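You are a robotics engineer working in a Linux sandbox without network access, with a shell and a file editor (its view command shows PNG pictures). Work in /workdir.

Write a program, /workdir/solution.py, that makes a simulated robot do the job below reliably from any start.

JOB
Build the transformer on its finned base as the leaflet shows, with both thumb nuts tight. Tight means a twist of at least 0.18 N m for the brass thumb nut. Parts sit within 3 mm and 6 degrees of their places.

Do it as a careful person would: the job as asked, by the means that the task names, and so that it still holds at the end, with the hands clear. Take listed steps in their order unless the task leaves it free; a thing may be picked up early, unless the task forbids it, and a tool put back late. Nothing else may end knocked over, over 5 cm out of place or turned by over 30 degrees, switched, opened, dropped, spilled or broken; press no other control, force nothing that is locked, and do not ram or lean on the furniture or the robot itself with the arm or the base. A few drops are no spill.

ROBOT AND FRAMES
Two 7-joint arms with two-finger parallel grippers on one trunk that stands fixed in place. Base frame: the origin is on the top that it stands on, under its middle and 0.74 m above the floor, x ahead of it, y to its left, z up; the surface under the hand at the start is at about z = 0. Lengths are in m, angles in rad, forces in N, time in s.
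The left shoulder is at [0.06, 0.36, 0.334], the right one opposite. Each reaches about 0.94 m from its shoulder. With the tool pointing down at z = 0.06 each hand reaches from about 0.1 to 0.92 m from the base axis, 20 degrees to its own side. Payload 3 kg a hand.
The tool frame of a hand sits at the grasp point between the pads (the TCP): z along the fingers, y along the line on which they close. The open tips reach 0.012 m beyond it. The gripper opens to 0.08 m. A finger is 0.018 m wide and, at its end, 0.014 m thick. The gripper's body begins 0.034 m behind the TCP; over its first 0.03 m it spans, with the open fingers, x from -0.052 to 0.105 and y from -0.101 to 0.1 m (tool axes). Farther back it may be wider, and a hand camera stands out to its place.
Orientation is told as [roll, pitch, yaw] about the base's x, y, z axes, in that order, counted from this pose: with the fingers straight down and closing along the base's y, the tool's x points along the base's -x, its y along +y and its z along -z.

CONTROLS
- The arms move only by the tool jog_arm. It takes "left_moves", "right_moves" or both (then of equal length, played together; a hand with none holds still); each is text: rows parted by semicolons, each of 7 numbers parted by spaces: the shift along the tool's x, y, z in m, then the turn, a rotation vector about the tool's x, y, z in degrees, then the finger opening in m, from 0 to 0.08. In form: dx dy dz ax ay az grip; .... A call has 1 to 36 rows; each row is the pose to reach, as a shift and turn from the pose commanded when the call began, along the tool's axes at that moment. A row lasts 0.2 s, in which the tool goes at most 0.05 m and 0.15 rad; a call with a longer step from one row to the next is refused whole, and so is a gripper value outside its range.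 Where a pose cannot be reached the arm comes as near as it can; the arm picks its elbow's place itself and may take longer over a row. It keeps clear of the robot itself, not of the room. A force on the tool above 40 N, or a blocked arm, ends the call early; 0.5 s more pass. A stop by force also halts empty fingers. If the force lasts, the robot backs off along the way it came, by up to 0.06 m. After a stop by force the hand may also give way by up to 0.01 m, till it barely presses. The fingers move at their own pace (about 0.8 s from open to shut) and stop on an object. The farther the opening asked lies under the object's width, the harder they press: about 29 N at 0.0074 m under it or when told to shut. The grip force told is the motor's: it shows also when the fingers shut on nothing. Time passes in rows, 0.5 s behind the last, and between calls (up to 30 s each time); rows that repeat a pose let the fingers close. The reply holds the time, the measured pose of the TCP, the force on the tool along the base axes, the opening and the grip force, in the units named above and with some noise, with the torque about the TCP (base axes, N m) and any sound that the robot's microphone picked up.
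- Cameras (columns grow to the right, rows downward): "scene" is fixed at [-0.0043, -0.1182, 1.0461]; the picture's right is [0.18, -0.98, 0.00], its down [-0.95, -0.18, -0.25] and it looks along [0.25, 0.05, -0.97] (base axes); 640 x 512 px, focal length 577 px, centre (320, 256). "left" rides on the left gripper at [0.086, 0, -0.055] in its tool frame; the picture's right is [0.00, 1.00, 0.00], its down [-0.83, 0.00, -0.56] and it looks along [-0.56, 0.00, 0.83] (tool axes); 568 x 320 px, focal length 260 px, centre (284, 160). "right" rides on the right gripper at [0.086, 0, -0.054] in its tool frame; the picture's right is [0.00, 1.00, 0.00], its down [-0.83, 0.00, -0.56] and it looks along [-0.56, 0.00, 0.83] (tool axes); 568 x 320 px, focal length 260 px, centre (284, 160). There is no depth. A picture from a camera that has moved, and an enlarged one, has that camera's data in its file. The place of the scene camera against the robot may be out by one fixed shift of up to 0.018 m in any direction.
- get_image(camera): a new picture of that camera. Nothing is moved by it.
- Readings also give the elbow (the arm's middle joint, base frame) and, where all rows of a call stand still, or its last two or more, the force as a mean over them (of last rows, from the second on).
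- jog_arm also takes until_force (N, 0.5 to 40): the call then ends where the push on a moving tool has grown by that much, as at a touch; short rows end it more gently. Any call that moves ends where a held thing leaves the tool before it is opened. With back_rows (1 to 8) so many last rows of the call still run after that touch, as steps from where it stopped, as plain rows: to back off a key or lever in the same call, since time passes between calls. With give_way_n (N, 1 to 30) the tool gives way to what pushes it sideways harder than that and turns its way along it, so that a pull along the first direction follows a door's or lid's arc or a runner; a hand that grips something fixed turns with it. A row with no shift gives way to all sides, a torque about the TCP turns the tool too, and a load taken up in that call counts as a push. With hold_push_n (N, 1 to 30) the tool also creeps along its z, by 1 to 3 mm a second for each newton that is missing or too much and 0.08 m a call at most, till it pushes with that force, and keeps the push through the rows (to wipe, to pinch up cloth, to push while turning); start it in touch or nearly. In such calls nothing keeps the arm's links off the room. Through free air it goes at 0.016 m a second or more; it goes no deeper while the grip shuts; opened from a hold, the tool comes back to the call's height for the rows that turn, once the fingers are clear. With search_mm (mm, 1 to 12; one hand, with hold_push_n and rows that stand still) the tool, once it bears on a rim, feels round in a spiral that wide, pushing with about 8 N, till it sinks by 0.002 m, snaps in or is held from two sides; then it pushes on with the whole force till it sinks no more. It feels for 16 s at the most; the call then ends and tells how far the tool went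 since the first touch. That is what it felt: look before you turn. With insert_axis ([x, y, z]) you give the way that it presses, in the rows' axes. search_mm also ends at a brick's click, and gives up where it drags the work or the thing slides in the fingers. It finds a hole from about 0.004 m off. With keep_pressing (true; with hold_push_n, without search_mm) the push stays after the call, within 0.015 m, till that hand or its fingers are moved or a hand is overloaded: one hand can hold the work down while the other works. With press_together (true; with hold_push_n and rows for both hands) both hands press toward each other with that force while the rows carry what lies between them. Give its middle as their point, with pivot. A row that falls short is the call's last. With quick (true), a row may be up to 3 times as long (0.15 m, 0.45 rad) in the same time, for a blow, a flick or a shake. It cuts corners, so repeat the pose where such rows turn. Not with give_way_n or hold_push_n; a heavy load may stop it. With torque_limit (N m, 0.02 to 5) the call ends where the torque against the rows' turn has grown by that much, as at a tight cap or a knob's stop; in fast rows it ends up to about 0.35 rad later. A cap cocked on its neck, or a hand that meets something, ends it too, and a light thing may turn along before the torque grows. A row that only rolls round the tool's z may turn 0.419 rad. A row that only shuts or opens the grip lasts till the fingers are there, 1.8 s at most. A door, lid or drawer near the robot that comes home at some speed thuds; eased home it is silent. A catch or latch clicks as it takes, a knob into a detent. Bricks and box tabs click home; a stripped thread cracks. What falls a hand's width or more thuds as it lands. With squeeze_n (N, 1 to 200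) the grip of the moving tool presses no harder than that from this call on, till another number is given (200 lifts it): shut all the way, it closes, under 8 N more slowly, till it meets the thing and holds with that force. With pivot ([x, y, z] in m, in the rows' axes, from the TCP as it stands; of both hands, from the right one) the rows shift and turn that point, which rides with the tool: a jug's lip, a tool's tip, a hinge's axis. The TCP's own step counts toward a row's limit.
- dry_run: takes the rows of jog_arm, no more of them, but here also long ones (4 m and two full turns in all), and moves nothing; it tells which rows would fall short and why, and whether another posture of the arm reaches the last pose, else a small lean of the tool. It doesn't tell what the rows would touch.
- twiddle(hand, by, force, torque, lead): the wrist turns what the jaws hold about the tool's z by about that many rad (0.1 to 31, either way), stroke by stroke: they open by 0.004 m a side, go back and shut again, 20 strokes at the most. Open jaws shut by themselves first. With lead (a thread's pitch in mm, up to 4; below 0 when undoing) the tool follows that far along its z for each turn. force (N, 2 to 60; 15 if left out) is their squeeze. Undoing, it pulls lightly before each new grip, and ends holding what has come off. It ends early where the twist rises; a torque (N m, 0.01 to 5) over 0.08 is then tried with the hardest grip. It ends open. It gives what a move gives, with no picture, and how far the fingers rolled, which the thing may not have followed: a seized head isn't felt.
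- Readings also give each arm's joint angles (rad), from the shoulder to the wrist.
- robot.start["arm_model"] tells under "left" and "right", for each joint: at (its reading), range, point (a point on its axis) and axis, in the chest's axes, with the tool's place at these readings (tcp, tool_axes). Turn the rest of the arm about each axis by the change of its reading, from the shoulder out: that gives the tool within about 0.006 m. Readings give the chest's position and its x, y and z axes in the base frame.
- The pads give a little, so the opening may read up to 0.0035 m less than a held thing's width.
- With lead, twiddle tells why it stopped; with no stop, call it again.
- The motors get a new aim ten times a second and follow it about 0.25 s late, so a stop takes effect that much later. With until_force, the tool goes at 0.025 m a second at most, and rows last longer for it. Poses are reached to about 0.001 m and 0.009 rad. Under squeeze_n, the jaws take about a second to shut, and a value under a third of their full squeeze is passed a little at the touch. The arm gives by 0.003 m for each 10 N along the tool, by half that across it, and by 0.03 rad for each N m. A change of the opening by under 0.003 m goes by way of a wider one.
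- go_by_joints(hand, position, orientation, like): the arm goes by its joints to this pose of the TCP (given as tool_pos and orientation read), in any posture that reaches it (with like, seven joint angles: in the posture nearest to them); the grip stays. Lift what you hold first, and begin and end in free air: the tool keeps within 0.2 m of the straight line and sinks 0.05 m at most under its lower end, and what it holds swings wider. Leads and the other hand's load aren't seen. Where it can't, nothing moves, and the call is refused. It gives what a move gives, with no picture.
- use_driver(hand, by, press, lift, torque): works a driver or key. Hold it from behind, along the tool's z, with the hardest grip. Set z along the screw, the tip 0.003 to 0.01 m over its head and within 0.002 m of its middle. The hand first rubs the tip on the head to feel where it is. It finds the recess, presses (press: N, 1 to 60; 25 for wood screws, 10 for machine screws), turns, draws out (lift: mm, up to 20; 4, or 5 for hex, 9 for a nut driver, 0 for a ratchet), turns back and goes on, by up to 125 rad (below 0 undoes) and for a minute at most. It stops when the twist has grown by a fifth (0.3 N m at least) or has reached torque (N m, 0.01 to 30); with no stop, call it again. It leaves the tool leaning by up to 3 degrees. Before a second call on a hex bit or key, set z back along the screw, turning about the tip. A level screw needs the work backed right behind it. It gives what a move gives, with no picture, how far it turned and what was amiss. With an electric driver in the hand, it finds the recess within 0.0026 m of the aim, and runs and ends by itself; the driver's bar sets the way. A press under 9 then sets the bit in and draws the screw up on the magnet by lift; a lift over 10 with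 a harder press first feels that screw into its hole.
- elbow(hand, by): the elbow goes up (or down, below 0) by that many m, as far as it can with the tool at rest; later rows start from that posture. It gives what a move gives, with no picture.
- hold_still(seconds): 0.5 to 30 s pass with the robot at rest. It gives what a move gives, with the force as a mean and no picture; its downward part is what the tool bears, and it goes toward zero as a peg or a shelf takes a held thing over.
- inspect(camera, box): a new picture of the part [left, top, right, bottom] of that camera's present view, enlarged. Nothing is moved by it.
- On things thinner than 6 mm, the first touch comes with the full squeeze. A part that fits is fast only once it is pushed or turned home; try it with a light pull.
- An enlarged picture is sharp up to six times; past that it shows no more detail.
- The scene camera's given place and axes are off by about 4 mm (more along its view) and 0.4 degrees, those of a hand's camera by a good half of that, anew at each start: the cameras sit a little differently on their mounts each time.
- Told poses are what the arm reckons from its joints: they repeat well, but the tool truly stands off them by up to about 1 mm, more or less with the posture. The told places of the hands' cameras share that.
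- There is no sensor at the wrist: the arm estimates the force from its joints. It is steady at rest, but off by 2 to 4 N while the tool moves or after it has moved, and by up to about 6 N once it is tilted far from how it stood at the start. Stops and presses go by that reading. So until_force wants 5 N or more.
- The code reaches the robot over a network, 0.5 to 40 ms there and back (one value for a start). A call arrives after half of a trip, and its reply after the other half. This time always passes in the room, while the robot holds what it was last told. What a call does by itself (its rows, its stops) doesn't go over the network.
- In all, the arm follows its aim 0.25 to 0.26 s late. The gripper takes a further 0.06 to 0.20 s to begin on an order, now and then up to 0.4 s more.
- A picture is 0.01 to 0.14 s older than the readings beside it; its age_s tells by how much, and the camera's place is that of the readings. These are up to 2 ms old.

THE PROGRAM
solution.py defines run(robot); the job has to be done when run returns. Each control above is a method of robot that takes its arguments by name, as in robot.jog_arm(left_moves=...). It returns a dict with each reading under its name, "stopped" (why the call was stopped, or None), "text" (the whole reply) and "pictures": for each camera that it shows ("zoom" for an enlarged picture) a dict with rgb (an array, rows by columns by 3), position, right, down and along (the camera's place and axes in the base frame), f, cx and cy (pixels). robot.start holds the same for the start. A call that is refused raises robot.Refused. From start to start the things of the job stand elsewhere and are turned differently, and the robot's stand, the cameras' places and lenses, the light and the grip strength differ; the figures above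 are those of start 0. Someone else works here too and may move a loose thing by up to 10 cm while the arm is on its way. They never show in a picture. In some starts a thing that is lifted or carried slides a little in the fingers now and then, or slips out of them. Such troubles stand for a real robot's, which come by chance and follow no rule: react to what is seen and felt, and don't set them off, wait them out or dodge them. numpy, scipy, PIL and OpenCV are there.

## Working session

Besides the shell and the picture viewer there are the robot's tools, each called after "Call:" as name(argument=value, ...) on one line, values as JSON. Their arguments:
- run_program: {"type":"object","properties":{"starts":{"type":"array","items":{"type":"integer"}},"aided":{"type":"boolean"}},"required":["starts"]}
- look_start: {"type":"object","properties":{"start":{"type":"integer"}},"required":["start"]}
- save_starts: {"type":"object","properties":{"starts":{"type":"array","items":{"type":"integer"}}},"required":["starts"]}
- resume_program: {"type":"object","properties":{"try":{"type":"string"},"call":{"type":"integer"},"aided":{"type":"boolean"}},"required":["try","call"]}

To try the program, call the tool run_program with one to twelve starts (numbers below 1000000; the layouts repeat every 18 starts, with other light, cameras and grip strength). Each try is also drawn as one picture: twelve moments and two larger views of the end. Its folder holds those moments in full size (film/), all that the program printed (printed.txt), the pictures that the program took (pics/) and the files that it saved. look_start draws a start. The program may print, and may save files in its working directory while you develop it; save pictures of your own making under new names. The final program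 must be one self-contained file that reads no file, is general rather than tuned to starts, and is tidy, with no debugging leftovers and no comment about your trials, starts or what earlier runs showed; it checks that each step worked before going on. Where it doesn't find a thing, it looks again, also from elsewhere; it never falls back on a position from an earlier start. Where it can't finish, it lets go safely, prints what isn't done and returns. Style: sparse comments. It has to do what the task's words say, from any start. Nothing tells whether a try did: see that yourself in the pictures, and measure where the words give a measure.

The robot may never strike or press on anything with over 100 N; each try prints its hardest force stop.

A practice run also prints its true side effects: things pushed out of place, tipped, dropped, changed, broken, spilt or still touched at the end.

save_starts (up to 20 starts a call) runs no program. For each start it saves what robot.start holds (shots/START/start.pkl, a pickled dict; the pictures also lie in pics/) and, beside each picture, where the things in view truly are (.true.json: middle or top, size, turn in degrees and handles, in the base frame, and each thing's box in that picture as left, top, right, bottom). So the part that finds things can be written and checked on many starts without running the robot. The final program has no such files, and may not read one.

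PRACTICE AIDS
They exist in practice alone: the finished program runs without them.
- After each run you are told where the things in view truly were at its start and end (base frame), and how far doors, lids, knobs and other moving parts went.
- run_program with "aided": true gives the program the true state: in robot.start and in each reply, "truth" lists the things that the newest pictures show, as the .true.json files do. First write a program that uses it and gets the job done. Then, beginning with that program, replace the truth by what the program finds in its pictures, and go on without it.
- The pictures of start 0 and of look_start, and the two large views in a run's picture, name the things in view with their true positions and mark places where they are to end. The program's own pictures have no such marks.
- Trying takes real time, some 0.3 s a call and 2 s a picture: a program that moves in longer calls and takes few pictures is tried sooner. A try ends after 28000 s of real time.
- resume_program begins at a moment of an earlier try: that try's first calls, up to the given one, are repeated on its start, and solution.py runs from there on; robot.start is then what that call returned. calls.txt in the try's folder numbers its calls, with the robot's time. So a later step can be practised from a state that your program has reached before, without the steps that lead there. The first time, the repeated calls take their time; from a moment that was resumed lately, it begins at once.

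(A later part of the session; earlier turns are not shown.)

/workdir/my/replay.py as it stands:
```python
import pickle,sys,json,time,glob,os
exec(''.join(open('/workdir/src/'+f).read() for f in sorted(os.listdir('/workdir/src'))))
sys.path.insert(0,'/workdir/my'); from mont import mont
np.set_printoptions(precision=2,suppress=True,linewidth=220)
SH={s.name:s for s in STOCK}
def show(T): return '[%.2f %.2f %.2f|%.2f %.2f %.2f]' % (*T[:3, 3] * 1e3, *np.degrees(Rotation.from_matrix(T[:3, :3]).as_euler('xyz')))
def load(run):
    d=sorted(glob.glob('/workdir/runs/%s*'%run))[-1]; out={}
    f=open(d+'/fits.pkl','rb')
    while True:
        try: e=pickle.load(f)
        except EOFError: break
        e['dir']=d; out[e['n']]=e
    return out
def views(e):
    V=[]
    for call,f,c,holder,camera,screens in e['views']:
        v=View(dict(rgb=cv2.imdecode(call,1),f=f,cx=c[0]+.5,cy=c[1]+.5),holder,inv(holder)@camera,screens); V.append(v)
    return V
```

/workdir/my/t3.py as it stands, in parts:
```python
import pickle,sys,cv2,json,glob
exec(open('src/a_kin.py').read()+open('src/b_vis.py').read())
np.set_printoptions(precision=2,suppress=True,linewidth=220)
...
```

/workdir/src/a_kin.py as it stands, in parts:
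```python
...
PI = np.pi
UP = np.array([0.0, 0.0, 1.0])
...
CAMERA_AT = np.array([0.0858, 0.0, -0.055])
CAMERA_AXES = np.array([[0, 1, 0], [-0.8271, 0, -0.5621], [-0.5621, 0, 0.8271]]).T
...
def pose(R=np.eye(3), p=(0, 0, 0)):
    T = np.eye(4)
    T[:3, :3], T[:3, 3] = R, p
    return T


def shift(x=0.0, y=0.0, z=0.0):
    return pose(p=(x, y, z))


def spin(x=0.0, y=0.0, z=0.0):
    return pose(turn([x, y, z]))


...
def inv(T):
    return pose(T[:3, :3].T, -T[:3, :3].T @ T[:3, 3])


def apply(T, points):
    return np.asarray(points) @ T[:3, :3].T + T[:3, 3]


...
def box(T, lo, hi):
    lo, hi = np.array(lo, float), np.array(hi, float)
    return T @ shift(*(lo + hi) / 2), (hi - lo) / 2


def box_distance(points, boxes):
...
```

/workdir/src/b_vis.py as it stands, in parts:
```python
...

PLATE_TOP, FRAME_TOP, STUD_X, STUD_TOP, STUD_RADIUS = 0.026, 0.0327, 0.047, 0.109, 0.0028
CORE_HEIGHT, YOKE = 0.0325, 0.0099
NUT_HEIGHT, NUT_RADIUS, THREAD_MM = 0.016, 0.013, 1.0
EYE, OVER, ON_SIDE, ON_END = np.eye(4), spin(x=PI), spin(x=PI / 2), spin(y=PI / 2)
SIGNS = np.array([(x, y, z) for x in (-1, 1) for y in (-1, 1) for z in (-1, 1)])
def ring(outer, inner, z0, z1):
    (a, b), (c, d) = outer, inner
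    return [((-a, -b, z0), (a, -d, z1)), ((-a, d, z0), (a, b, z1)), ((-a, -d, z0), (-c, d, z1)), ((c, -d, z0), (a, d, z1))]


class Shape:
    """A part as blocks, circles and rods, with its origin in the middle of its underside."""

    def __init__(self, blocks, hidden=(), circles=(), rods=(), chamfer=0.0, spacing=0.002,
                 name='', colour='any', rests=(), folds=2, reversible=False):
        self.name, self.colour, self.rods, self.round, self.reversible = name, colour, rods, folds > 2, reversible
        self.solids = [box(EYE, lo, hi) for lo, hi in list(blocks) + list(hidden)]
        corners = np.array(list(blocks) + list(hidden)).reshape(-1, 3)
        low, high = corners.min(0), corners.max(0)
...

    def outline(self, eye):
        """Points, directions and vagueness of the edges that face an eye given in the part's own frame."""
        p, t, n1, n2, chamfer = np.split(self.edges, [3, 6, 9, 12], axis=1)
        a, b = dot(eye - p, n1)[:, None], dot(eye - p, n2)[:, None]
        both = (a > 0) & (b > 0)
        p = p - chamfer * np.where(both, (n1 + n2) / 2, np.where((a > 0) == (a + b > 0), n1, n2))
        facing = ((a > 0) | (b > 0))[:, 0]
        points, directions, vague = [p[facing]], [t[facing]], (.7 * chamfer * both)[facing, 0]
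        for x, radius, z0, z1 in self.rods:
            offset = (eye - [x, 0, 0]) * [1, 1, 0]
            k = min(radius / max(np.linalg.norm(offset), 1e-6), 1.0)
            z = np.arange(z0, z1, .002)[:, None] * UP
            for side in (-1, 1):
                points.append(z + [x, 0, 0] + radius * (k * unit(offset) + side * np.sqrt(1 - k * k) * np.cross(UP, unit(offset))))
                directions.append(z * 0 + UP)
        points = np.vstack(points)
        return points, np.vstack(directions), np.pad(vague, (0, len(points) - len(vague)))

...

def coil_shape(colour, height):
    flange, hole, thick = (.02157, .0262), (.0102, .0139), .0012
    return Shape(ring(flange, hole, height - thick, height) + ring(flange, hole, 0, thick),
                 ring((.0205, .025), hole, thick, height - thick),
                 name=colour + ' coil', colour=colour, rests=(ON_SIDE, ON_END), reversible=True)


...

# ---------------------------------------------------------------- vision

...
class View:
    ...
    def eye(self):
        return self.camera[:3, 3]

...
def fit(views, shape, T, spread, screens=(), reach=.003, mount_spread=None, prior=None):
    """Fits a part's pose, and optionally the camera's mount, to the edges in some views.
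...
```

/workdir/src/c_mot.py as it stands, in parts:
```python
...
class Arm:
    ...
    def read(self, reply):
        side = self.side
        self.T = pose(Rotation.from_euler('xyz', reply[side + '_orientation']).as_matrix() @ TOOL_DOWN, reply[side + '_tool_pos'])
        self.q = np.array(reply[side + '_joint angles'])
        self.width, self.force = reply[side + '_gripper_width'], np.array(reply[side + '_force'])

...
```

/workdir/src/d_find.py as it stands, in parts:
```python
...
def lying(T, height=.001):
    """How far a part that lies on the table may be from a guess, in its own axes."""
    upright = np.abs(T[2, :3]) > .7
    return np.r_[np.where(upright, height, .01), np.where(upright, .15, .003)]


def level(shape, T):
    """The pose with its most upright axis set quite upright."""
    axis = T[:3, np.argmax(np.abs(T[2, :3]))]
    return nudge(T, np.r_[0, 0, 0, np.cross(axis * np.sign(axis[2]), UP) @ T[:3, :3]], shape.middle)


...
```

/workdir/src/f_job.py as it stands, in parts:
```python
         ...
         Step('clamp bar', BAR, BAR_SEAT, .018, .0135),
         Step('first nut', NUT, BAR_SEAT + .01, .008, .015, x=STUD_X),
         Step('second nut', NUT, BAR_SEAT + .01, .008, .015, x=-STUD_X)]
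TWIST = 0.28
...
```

View /workdir/my/a.png

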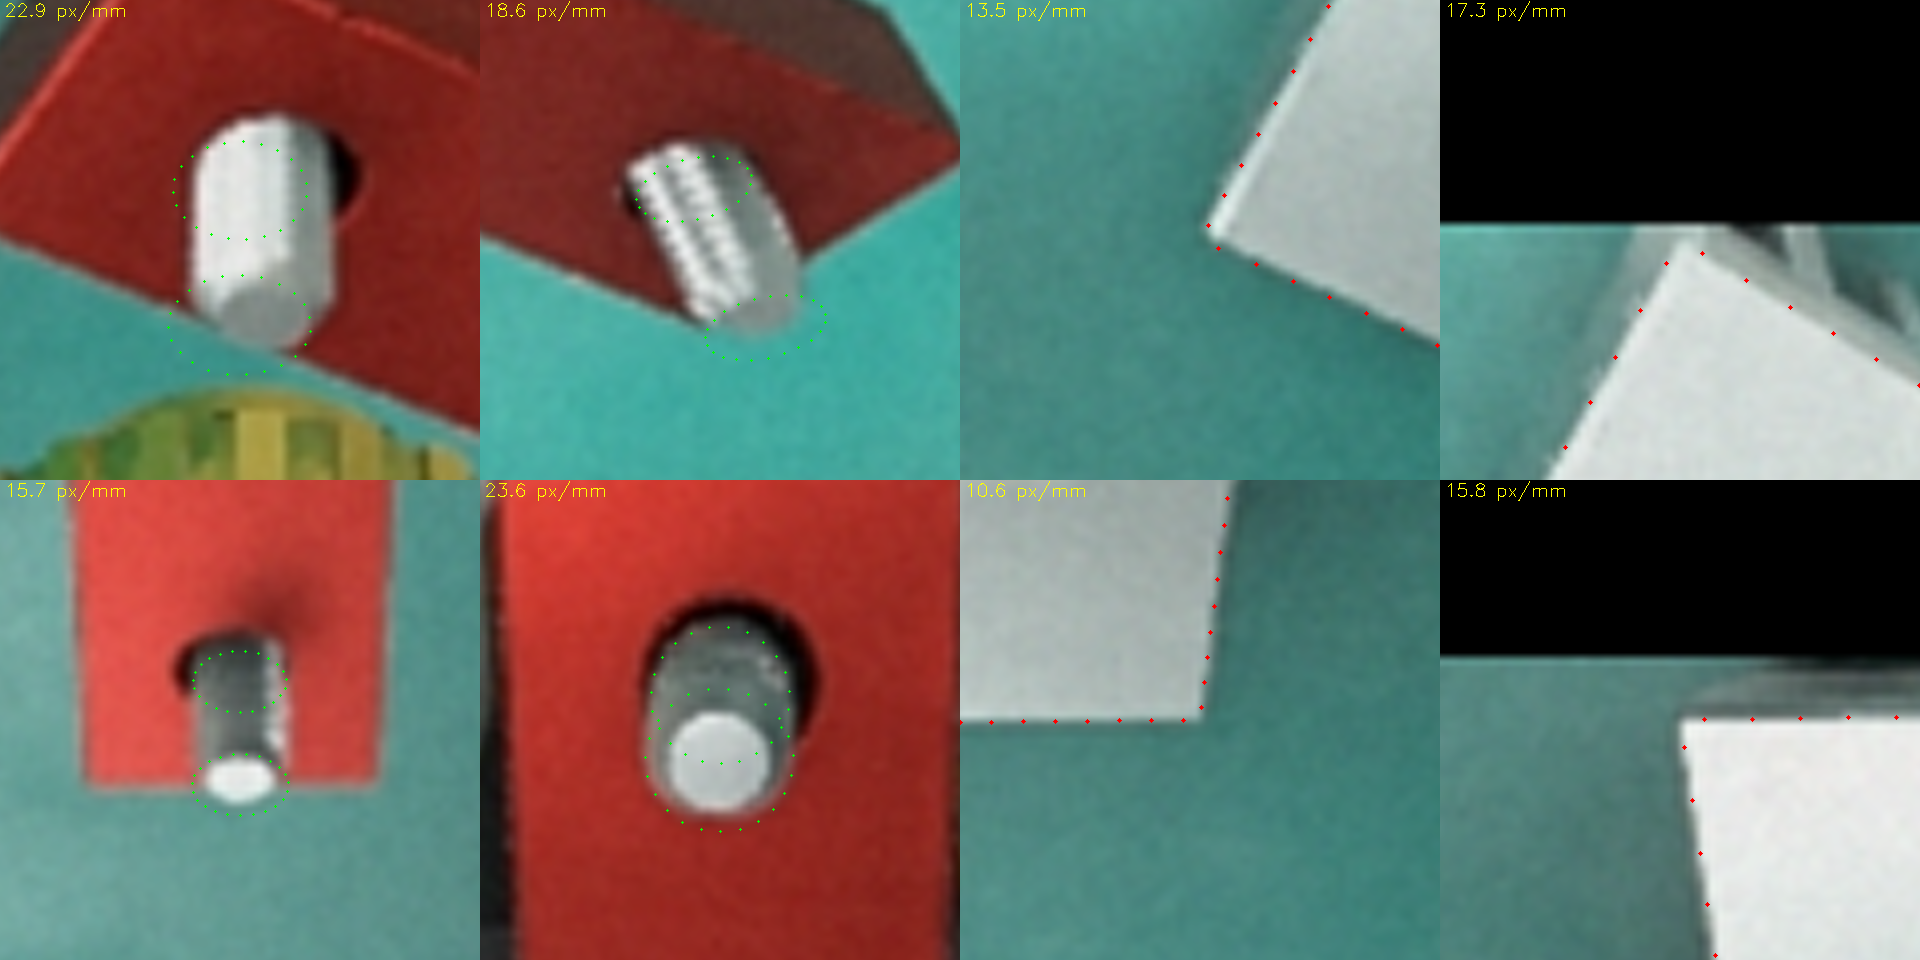

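```bash
cd /workdir && python3 - <<'EOF'
import json
j=json.load(open('shots/12/pics/000_scene.true.json'))
for t in j['things']: print(t)
print({k:v for k,v in j.items() if k!='things'})
EOF
grep -n "truth\|centre" runs/026_start12/dev.txt | head -3 | cut -c1-300; ls runs/026_start12/pics | head -30
```

```text
{'name': 'transformer base', 'centre': [0.358, 0.022, 0.055], 'size': [0.14, 0.09, 0.109], 'yaw': 97.0, 'tilt': 0, 'foot_top_z': [0.0, 0.109], 'box': [179, 239, 279, 349]}
{'name': 'ferrite core', 'centre': [0.252, -0.048, 0.016], 'size': [0.065, 0.027, 0.032], 'yaw': -97.0, 'tilt': 0, 'foot_top_z': [0.0, 0.033], 'box': [157, 328, 189, 379]}
{'name': 'wound coil', 'centre': [0.299, 0.179, 0.009], 'size': [0.043, 0.052, 0.017], 'yaw': -58.0, 'tilt': 0, 'foot_top_z': [0.0, 0.017], 'box': [136, 262, 180, 291]}
{'name': 'wound coil', 'centre': [0.244, 0.315, 0.014], 'size': [0.043, 0.052, 0.027], 'yaw': -139.0, 'tilt': 0, 'foot_top_z': [0.0, 0.027], 'box': [83, 234, 126, 262]}
{'name': 'ferrite core', 'centre': [0.315, -0.182, 0.016], 'size': [0.065, 0.027, 0.032], 'yaw': -116.0, 'tilt': 180, 'foot_top_z': [0.0, 0.033], 'box': [245, 368, 271, 425]}
{'name': 'clamp bar', 'centre': [0.303, -0.262, 0.005], 'size': [0.118, 0.02, 0.01], 'yaw': -3.0, 'tilt': 0, 'foot_top_z': [0.0, 0.01], 'box': [224, 424, 330, 477]}
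{'name': 'brass thumb nut', 'centre': [0.509, -0.195, 0.008], 'size': [0.026, 0.026, 0.016], 'yaw': -13.0, 'tilt': 0, 'foot_top_z': [0.0, 0.016], 'box': [387, 349, 407, 368]}
{'name': 'brass thumb nut', 'centre': [0.356, -0.105, 0.008], 'size': [0.026, 0.026, 0.016], 'yaw': -29.0, 'tilt': 0, 'foot_top_z': [0.0, 0.016], 'box': [252, 347, 273, 366]}
{'name': 'leaflet', 'centre': [0.568, 0.071, 0.133], 'size': [0.42, 0.193, 0.265], 'yaw': -87.0, 'tilt': 0, 'foot_top_z': [0.0, 0.265], 'box': [229, 85, 463, 349]}
{'time_s': 0.0}
189_left.json
189_left.png
190_zoom.json
190_zoom.png
192_zoom.json
192_zoom.png
198_zoom.json
198_zoom.png
201_left.json
201_left.png
202_zoom.json
202_zoom.png
203_zoom.json
203_zoom.png
205_left.json
205_left.png
209_left.json
209_left.png
213_left.json
213_left.png
248_left.json
248_left.png
249_zoom.json
249_zoom.png
251_zoom.json
251_zoom.png
257_zoom.json
257_zoom.png
262_left.json
262_left.png
```

```bash
cd /workdir && python3 - <<'EOF'
s=open('src/b_vis.py').read()
i=s.index("class Shape:"); j=s.index("    def outline(self, eye):")
s=s[:i]+'''def block_edges(blocks, hidden=(), chamfer=0.0, bevelled=()):
    """Edge points of some blocks as rows: point, direction, the normals of the two faces, chamfer."""
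    solids, rows = [box(EYE, lo, hi) for lo, hi in (*blocks, *hidden)], []
    for lo, hi in np.array(blocks):
        for along, i, j in ((0, 1, 2), (1, 0, 2), (2, 0, 1)):
            count = int((hi[along] - lo[along]) / .002)
            for si, sj in ((-1, -1), (-1, 1), (1, -1), (1, 1)):
                t, n1, n2 = np.eye(3)[along], si * np.eye(3)[i], sj * np.eye(3)[j]
                p = np.tile(np.where(n1 + n2 > 0, hi, lo), (count, 1))
                p[:, along] = np.linspace(lo[along], hi[along], 2 * count + 1)[1::2]
                free = np.minimum(*(box_distance(p + 2e-4 * side, solids) for side in (n1 - n2, n2 - n1))) > 0
                bevel = chamfer * np.isin(p[:, 2], bevelled)
                rows.append(np.c_[p, np.tile(np.r_[t, n1, n2], (count, 1)), bevel][free])
    return np.vstack(rows)


def rim_edges(x, y, z, chamfer=0.0):
    rows = block_edges([((-x, -y, z - .001), (x, y, z))], (), chamfer, [z])
    return rows[rows[:, 2] == z]


def circle_edges(x, z, radius, outward, face):
    a = np.linspace(0, 2 * PI, int(max(14, radius * 6000)), endpoint=False)
    out = np.c_[np.cos(a), np.sin(a), 0 * a]
    return np.c_[out * radius + [x, 0, z], np.cross(UP, out), out * outward, out * 0 + UP * face, 0 * a]


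class Shape:
    """A part as blocks, edges and upright rods, with its origin in the middle of its underside."""

    def __init__(self, name, colour, blocks, edges, rods=(), rests=(), folds=2, reversible=False):
        self.name, self.colour, self.edges, self.rods, self.round = name, colour, np.vstack(edges), rods, folds > 2
        self.solids = [box(EYE, lo, hi) for lo, hi in blocks]
        self.points = np.vstack([apply(T, SIGNS * half) for T, half in self.solids])
        low, high = self.points.min(0), self.points.max(0)
        self.middle, self.size = (low + high) / 2, high - low
        self.corners = self.middle + SIGNS * self.size / 2
        centred = shift(*-self.middle)
        self.rests = [self.grounded(R @ centred) for R in (EYE, *rests)]
        self.symmetries = [inv(centred) @ spin(z=2 * PI * k / folds) @ R @ centred
                           for R in (EYE, OVER)[:1 + reversible] for k in range(folds)]

    def grounded(self, T):
        return shift(z=-apply(T, self.points)[:, 2].min()) @ T

'''+s[j:]
i=s.index("def coil_shape("); j=s.index("# ---------------------------------------------------------------- vision")
s=s[:i]+'''def core_shape():
    legs = ((-.03257, -.0225), (-.0098, .0098), (.0225, .03257))
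    blocks = [((-.03257, -.0135, 0), (.03257, .0135, YOKE))] + [((a, -.0135, YOKE), (b, .0135, CORE_HEIGHT)) for a, b in legs]
    return Shape('core', 'grey', blocks, [block_edges(blocks, (), .001, [CORE_HEIGHT])], rests=(OVER, ON_SIDE, ON_END))


def coil_shape(colour, height):
    flange, hole, thick = (.02157, .0262), (.0102, .0139), .0012
    flanges = ring(flange, hole, height - thick, height) + ring(flange, hole, 0, thick)
    winding = ring((.0205, .025), hole, thick, height - thick)
    return Shape(colour + ' coil', colour, flanges + winding, [block_edges(flanges, winding)], rests=(ON_SIDE, ON_END), reversible=True)


def bar_shape():
    blocks = [((-.059, -.01, 0), (.059, .01, .01))]
    holes = [circle_edges(x, z, .0037, -1, face) for x in STUDS for z, face in ((0, -1), (.01, 1))]
    return Shape('clamp bar', 'red', blocks, [block_edges(blocks, (), .0008, [0, .01])] + holes, rests=(ON_SIDE,), reversible=True)


def nut_shape():
    blocks = [((-x, -y, z0), (x, y, z1)) for x, y, z0, z1 in (
        (.009, .009, .0055, NUT_HEIGHT), (.013, .004, .0055, .0145), (.004, .013, .0055, .0145), (.005, .005, 0, .0055))]
    circles = [circle_edges(0, z, radius, 0, face) for z, radius, face in (
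        (NUT_HEIGHT, .0118, 1), (NUT_HEIGHT, .0032, 1), (.0055, .0118, -1), (0, .007, -1), (0, .0032, -1))]
    return Shape('nut', 'brass', blocks, circles, [(0, .013, .007, .015)], (OVER, ON_SIDE, spin(x=.75)), folds=12)


def base_shape():
    blocks = ([((-.069, -.044, 0), (.069, .044, PLATE_TOP))] + ring((.036, .017), (.0329, .0139), PLATE_TOP, FRAME_TOP)
              + [((x - .0019, -.0019, PLATE_TOP), (x + .0019, .0019, STUD_TOP)) for x in STUDS])
    edges = [rim_edges(.07, .045, PLATE_TOP, .001)] + [circle_edges(x, STUD_TOP, .0021, 0, 1) for x in STUDS]
    edges += [rim_edges(x, y, z) for x, y in ((.0358, .0168), (.0329, .0139)) for z in (PLATE_TOP, FRAME_TOP)]
    return Shape('base', 'any', blocks, edges, [(x, *rod) for x in STUDS for rod in ((.0028, .036, .092), (.003, .094, .108))])


CORE, YELLOW, BLUE = core_shape(), coil_shape('yellow', .017), coil_shape('blue', .027)
BAR, NUT, BASE = bar_shape(), nut_shape(), base_shape()


'''+s[j:]
s=s.replace("PLATE_TOP, FRAME_TOP, STUD_X, STUD_TOP, STUD_RADIUS = 0.026, 0.0327, 0.047, 0.109, 0.0028","PLATE_TOP, FRAME_TOP, STUD_TOP, STUDS = 0.026, 0.0327, 0.109, (0.047, -0.047)")
s=s.replace("NUT_HEIGHT, NUT_RADIUS, THREAD_MM = 0.016, 0.013, 1.0","NUT_HEIGHT, THREAD = 0.016, 0.001")
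open('src/b_vis.py','w').write(s)
s=open('src/f_job.py').read().replace('x=STUD_X','x=STUDS[0]').replace('x=-STUD_X','x=STUDS[1]')
open('src/f_job.py','w').write(s)
EOF
cat > my/t10.py <<'EOF'
exec(open('/workdir/my/replay.py').read())
runs=['025_start12','025_start4','026','019']
FF={r:load(r) for r in runs}
E=[(r,n,e,views(e)) for r in runs for n,e in FF[r].items() if e['shape']=='base' and e['who']!='recognise' and not (r=='025_start12' and n>66 and n%5)]
def test(shape,tag,verbose=False):
    out=[]
    for r,n,e,V in E:
        T,sh,dm=fit(V,shape,e['T'],e['spread'],e['screens'],*e['a'],**e['k'])
        out.append((r,n,sh,T,e['r'][1],e['r'][0]))
        if verbose: print(r,n,e['who'],'%.2f->%.2f'%(e['r'][1],sh),show(e['r'][0]),show(T),show(dm) if len(V)>1 else '')
    print(tag,'share %.3f min %.2f'%(np.mean([o[2] for o in out]),min(o[2] for o in out)),'old %.3f'%np.mean([o[4] for o in out]))
def mk(px=.07,py=.045,ch=.001,fo=(.0358,.0168),fi=(.0329,.0139),ft=FRAME_TOP,tip=.0021,r1=.0028,r2=.003,inner_top=True):
    blocks = ([((-.069, -.044, 0), (.069, .044, PLATE_TOP))] + ring(fo, fi, PLATE_TOP, ft)
              + [((x - .0019, -.0019, PLATE_TOP), (x + .0019, .0019, STUD_TOP)) for x in STUDS])
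    edges = [rim_edges(px, py, PLATE_TOP, ch)] + [circle_edges(x, STUD_TOP, tip, 0, 1) for x in STUDS]
    edges += [rim_edges(x, y, z) for x, y in (fo,fi) for z in (PLATE_TOP, ft) if inner_top or (x,z)!=(fi[0],ft)]
    return Shape('base', 'any', blocks, edges, [(x, *rod) for x in STUDS for rod in ((r1, .036, .092), (r2, .094, .108))])
if __name__=='__main__':
    test(BASE,'new',True)
    for k in (dict(ch=.0008),dict(ch=.0013),dict(px=.069,py=.044,ch=0),dict(inner_top=False),dict(r1=.0026),dict(r1=.003),dict(ft=.0322),dict(ft=.033),dict(fo=(.036,.017)),dict(fo=(.0356,.0166))): test(mk(**k),str(k))
EOF
time timeout 550 python3 my/t10.py
```

```text
025_start12 10 calibrate 0.87->0.83 [358.33 22.08 -0.13|-0.06 0.12 97.08] [358.21 22.17 -0.41|-0.01 0.11 97.15] [0.08 1.54 3.23|0.20 0.27 -0.01]
025_start12 11 calibrate 0.88->0.83 [358.31 22.08 -0.22|-0.03 0.11 97.09] [358.18 22.16 -0.53|0.03 0.12 97.15] [-0.23 0.42 -0.26|0.14 0.04 -0.05]
025_start12 15 refit 0.98->0.86 [358.02 21.75 -0.45|-0.01 0.20 97.12] [357.95 22.39 -1.84|-0.03 -0.18 97.15] 
025_start12 17 refit 0.97->0.91 [357.66 21.93 0.10|0.03 0.14 97.10] [357.59 22.48 -0.79|0.02 0.17 97.11] 
025_start12 19 refit 0.93->0.85 [357.68 21.97 0.02|0.02 0.19 97.11] [357.66 22.24 -0.47|0.01 0.22 97.11] 
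025_start12 21 refit 0.96->0.89 [357.87 21.96 0.18|-0.06 0.17 97.14] [357.77 22.80 -1.15|-0.04 -0.09 97.17] 
025_start12 26 refit 0.83->0.81 [357.63 23.61 1.13|0.01 0.21 97.21] [357.76 22.15 -0.38|0.08 0.08 97.23] 
025_start12 28 refit 0.82->0.84 [357.57 23.94 0.27|-0.02 0.06 97.24] [357.65 22.44 -0.29|0.09 -0.03 97.25] 
025_start12 30 refit 0.90->0.78 [357.42 23.40 0.38|0.00 0.05 97.06] [357.46 24.01 -0.22|0.03 0.22 97.22] 
025_start12 32 refit 0.90->0.87 [357.53 23.35 0.52|0.01 -0.05 97.03] [357.61 22.85 -0.30|0.00 0.07 97.05] 
025_start12 35 calibrate 0.90->0.89 [357.06 23.34 -0.06|0.10 0.08 96.95] [356.94 23.28 0.08|0.07 0.04 96.81] [0.51 1.37 -5.26|0.28 -0.02 0.05]
025_start12 36 calibrate 0.90->0.89 [357.03 23.33 -0.01|0.14 0.09 96.96] [356.91 23.27 0.16|0.11 0.05 96.83] [0.15 0.29 -1.25|0.06 -0.04 0.09]
025_start12 47 refit 0.88->0.88 [356.74 23.67 0.52|0.01 0.07 96.98] [356.73 23.10 -2.33|0.14 -0.04 96.93] 
025_start12 49 refit 0.86->0.84 [357.13 23.47 0.26|0.20 0.12 96.89] [357.06 23.00 -1.49|0.19 0.01 96.69] 
025_start12 51 refit 0.90->0.85 [356.62 23.39 0.14|0.20 0.15 96.95] [356.69 22.84 -1.24|0.21 0.21 96.99] 
025_start12 53 refit 0.85->0.80 [356.89 23.81 0.53|0.09 0.04 97.01] [356.98 23.50 -0.88|0.08 -0.01 96.82] 
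025_start12 58 refit 0.87->0.91 [357.73 23.50 1.05|-0.05 0.09 97.01] [357.76 23.02 -1.48|0.04 0.02 97.05] 
025_start12 60 refit 0.88->0.83 [357.52 23.52 0.79|-0.06 0.11 97.12] [357.57 23.03 -1.24|0.02 0.09 97.15] 
025_start12 62 refit 0.98->0.88 [357.62 23.44 0.40|-0.01 0.11 97.13] [357.68 23.03 -1.18|0.02 -0.05 97.18] 
025_start12 64 refit 0.85->0.83 [357.65 23.29 0.54|-0.04 0.10 97.12] [357.68 22.85 -1.38|0.04 0.07 97.15] 
025_start12 66 refit 0.98->0.91 [357.47 23.30 0.41|-0.01 0.12 97.09] [357.55 22.89 -1.13|0.06 -0.16 97.17] 
025_start12 70 refit 0.90->0.85 [357.68 23.24 0.53|-0.02 0.13 97.10] [357.71 22.74 -1.05|0.00 0.22 97.05] 
025_start12 80 refit 0.99->0.89 [357.58 23.35 0.59|0.02 0.12 97.11] [357.65 23.01 -0.86|0.10 -0.16 97.27] 
025_start12 90 refit 0.83->0.83 [357.71 23.22 0.74|0.04 0.14 96.99] [357.81 22.86 -1.11|0.00 0.07 96.97] 
025_start12 100 refit 0.77->0.86 [357.70 24.51 0.86|0.01 0.14 97.03] [357.93 22.99 -1.03|-0.02 0.04 97.00] 
025_start12 110 refit 0.78->0.85 [357.30 24.43 0.61|-0.03 0.07 97.06] [357.53 22.80 -0.98|0.03 0.18 97.13] 
025_start12 120 refit 0.88->0.84 [358.00 23.85 1.21|-0.08 0.10 97.18] [358.00 23.34 -1.34|0.06 0.00 97.25] 
025_start12 130 refit 0.89->0.83 [357.65 23.75 0.81|-0.05 0.13 97.16] [357.66 23.34 -0.43|0.07 -0.11 97.31] 
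025_start4 10 calibrate 0.89->0.79 [254.11 -136.54 0.65|0.08 0.07 160.52] [254.12 -136.47 0.12|0.02 0.06 160.54] [-1.34 -1.74 2.38|-0.09 -0.22 0.14]
025_start4 11 calibrate 0.89->0.80 [254.11 -136.57 0.41|0.08 0.09 160.55] [254.10 -136.51 -0.19|0.03 0.08 160.59] [-0.14 0.43 0.19|0.19 0.03 -0.07]
025_start4 15 refit 0.97->0.79 [253.89 -136.68 0.31|0.07 0.06 160.56] [253.61 -136.58 -0.39|0.05 -0.07 160.59] 
025_start4 17 refit 0.99->0.92 [254.21 -136.53 -0.04|0.08 -0.10 160.52] [253.62 -136.32 -0.89|0.09 -0.10 160.51] 
025_start4 19 refit 0.97->0.92 [254.20 -136.60 0.03|0.07 -0.16 160.54] [253.75 -136.48 -0.70|0.10 -0.17 160.51] 
025_start4 21 refit 0.93->0.87 [254.19 -136.53 -0.07|0.10 -0.13 160.53] [253.94 -136.49 -0.50|0.13 -0.14 160.54] 
025_start4 23 refit 0.94->0.88 [254.15 -136.71 -0.06|0.11 0.00 160.44] [253.42 -136.46 -1.35|0.10 -0.23 160.42] 
025_start4 28 refit 0.95->0.93 [254.11 -136.57 0.72|-0.04 -0.02 160.50] [253.02 -136.18 -1.00|-0.04 -0.25 160.49] 
025_start4 30 refit 0.98->0.89 [254.34 -136.54 0.42|0.06 -0.08 160.47] [253.61 -136.29 -1.00|0.04 -0.07 160.50] 
025_start4 32 refit 0.99->0.91 [254.46 -136.63 0.32|0.05 -0.09 160.47] [253.69 -136.38 -1.05|0.04 -0.14 160.47] 
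025_start4 34 refit 0.93->0.85 [254.40 -136.32 0.21|0.05 -0.12 160.49] [253.87 -136.18 -0.41|0.06 -0.23 160.49] 
025_start4 36 refit 0.92->0.86 [254.33 -136.63 0.43|0.06 -0.00 160.46] [253.42 -136.31 -1.21|0.03 -0.18 160.46] 
026 4 refit 0.88->0.91 [358.17 23.06 1.14|-0.04 0.07 97.25] [358.21 22.50 -1.78|0.02 0.03 97.27] 
026 6 refit 0.87->0.85 [358.17 22.97 1.07|-0.03 0.14 97.24] [358.20 22.55 -0.96|-0.02 0.03 97.22] 
026 8 refit 0.92->0.83 [358.07 22.96 0.59|-0.07 0.10 97.10] [358.13 22.43 -1.09|-0.05 0.12 97.14] 
026 10 refit 0.90->0.85 [358.20 23.00 0.86|-0.08 -0.01 97.11] [358.26 22.43 -1.11|-0.06 0.05 97.13] 
026 15 refit 0.87->0.85 [357.65 22.09 0.65|0.03 0.12 97.07] [357.53 22.69 -1.92|0.04 -0.08 97.09] 
026 17 refit 0.96->0.92 [357.52 22.13 0.58|0.02 0.09 97.04] [357.45 22.78 -1.90|0.02 0.02 97.05] 
026 19 refit 0.98->0.99 [357.66 22.52 0.37|0.02 0.09 97.06] [357.54 23.59 -1.64|0.01 0.28 97.10] 
026 21 refit 0.94->0.93 [357.50 22.05 0.39|0.00 0.20 97.08] [357.30 23.56 -2.24|0.03 -0.06 97.10] 
026 26 refit 0.61->0.85 [358.50 24.18 1.76|-0.19 0.27 97.13] [358.36 23.05 0.54|-0.12 0.07 97.00] 
026 28 refit 0.52->0.85 [358.78 24.24 1.78|-0.13 0.12 97.19] [358.62 23.07 0.51|-0.07 0.08 96.99] 
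026 30 refit 0.76->0.88 [359.06 24.47 1.30|-0.16 -0.05 97.40] [358.46 24.29 0.79|-0.13 0.04 96.67] 
019 2 calibrate 0.76->0.79 [192.36 -88.97 0.39|-0.05 -0.09 154.75] [192.38 -88.96 0.31|-0.03 -0.08 154.82] [-0.03 1.72 -2.27|0.14 -0.18 0.16]
019 3 calibrate 0.76->0.79 [192.38 -88.92 0.76|-0.05 -0.11 154.66] [192.40 -88.92 0.60|-0.03 -0.09 154.76] [0.50 0.24 -0.78|-0.02 -0.11 0.01]
019 7 refit 0.79->0.87 [193.54 -89.19 1.91|0.10 0.16 154.48] [192.54 -88.76 -0.36|0.03 -0.08 154.52] 
019 9 refit 0.87->0.89 [192.84 -88.93 1.50|0.11 0.03 154.61] [192.12 -88.58 0.08|0.09 0.12 154.59] 
019 11 refit 0.84->0.90 [192.65 -88.75 1.31|0.06 0.04 154.62] [192.04 -88.46 0.01|0.08 0.13 154.63] 
019 13 refit 0.78->0.85 [192.38 -88.66 1.18|0.03 0.08 154.65] [191.96 -88.44 0.33|0.05 0.16 154.68] 
019 15 refit 0.74->0.89 [192.81 -88.82 1.86|0.03 0.16 154.69] [191.75 -88.26 0.03|0.06 -0.10 154.68] 
new share 0.863 min 0.78 old 0.880
{'ch': 0.0008} share 0.854 min 0.72 old 0.880
{'ch': 0.0013} share 0.870 min 0.79 old 0.880
{'px': 0.069, 'py': 0.044, 'ch': 0} share 0.848 min 0.56 old 0.880
{'inner_top': False} share 0.898 min 0.79 old 0.880
{'r1': 0.0026} share 0.825 min 0.72 old 0.880
{'r1': 0.003} share 0.841 min 0.69 old 0.880
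{'ft': 0.0322} share 0.847 min 0.71 old 0.880
{'ft': 0.033} share 0.862 min 0.78 old 0.880
{'fo': (0.036, 0.017)} share 0.878 min 0.80 old 0.880
{'fo': (0.0356, 0.0166)} share 0.825 min 0.72 old 0.880
real	1m7.818s
user	1m5.570s
sys	0m0.912s
```

```bash
cd /workdir && cat > my/t11.py <<'EOF'
exec(open('/workdir/my/t10.py').read().split("if __name__")[0])
NOM=pose(Rotation.from_matrix(CAMERA_AXES).as_matrix(), CAMERA_AT)
groups=[('025_start12',10,[15,17,21,26,28,30,58,60,100,120]),('025_start12',35,[47,49,53]),('025_start4',10,[15,17,21,23,28,30,34,36]),('019',2,[7,9,11,13,15])]
extra=[('026',n) for n in (4,15,17,21,26,28,30)]
VV={(r,n):views(e) for r in runs for n,e in FF[r].items() if e['shape']=='base' and e['who']!='recognise'}
def ev(shape,verbose=False):
    sh=[];dz=[];dxy=[]
    for g,(r,c,ns) in enumerate(groups):
        e=FF[r][c]; V=VV[r,c]; m=NOM; T=e['T']
        for reach in (.01,.003,.003):
            for v in V: v.camera=v.holder@m
            T,s,dm=fit(V,shape,T,lying(T),e['screens'],reach,mount_spread=[.003]*3+[.006]*3); m=m@dm; T=level(shape,T)
        T0=T; sh.append(s); P=[]
        if verbose: print(r,show(T0),show(inv(NOM)@m),'%.2f'%s)
        for k in [(r,n) for n in ns]+(extra if g==0 else []):
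            e=FF[k[0]][k[1]]; v=VV[k][0]; v.camera=v.holder@m
            T=e['r'][0].copy(); T[2,3]=T0[2,3]; T=level(shape,T)
            T,s,_=fit([v],shape,T,lying(T),e['screens'],.003); sh.append(s); dz.append(T[2,3]-T0[2,3]); P.append(T[:2,3])
            if verbose: print('   ',k,show(T),'%.2f'%s)
        dxy+=list(np.linalg.norm(P-np.median(P,0),axis=1))
    return 'share %.3f min %.2f dz %.2f+-%.2f dxy %.2f'%(np.mean(sh),min(sh),np.mean(dz)*1e3,np.std(dz)*1e3,np.mean(dxy)*1e3)
if __name__=='__main__':
    from multiprocessing import Pool
    B=dict(inner_top=False,fo=(.036,.017),ch=.0012)
    def f(k): return ev(mk(**{**B,**k}))
    K=eval(sys.argv[1])
    with Pool(2) as p:
        for k,o in zip(K,p.map(f,K)): print(o,k)
EOF
export OMP_NUM_THREADS=1 OPENBLAS_NUM_THREADS=1; time timeout 550 python3 my/t11.py "[{},dict(px=.0695,py=.0445),dict(px=.0695),dict(py=.0445),dict(px=.069,py=.044,ch=0),dict(ch=.0016),dict(ch=.002),dict(fo=(.0362,.0172)),dict(fi=(.0331,.0141)),dict(fi=(.0327,.0137)),dict(ft=.033),dict(ft=.0324),dict(tip=.0019),dict(tip=.0023),dict(r2=.0029),dict(r1=.0027),dict(r1=.0029)]"
```

```text
share 0.912 min 0.71 dz -0.45+-0.65 dxy 0.42 {}
share 0.902 min 0.70 dz 0.39+-0.43 dxy 0.52 {'px': 0.0695, 'py': 0.0445}
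share 0.893 min 0.70 dz -0.69+-0.67 dxy 0.43 {'px': 0.0695}
share 0.903 min 0.72 dz 0.59+-0.46 dxy 0.56 {'py': 0.0445}
share 0.885 min 0.56 dz 0.48+-0.53 dxy 0.57 {'px': 0.069, 'py': 0.044, 'ch': 0}
share 0.916 min 0.80 dz -0.35+-0.66 dxy 0.46 {'ch': 0.0016}
share 0.910 min 0.79 dz -0.18+-0.70 dxy 0.50 {'ch': 0.002}
share 0.909 min 0.72 dz -0.49+-0.67 dxy 0.42 {'fo': (0.0362, 0.0172)}
share 0.911 min 0.71 dz -0.43+-0.67 dxy 0.42 {'fi': (0.0331, 0.0141)}
share 0.911 min 0.71 dz -0.48+-0.64 dxy 0.42 {'fi': (0.0327, 0.0137)}
share 0.912 min 0.72 dz -0.41+-0.66 dxy 0.42 {'ft': 0.033}
share 0.909 min 0.72 dz -0.50+-0.63 dxy 0.42 {'ft': 0.0324}
share 0.912 min 0.71 dz -0.49+-0.63 dxy 0.42 {'tip': 0.0019}
share 0.910 min 0.72 dz -0.40+-0.65 dxy 0.41 {'tip': 0.0023}
share 0.911 min 0.72 dz -0.44+-0.64 dxy 0.42 {'r2': 0.0029}
share 0.894 min 0.72 dz -0.44+-0.65 dxy 0.42 {'r1': 0.0027}
share 0.909 min 0.72 dz -0.46+-0.64 dxy 0.41 {'r1': 0.0029}
real	0m46.223s
user	1m22.069s
sys	0m1.411s
```

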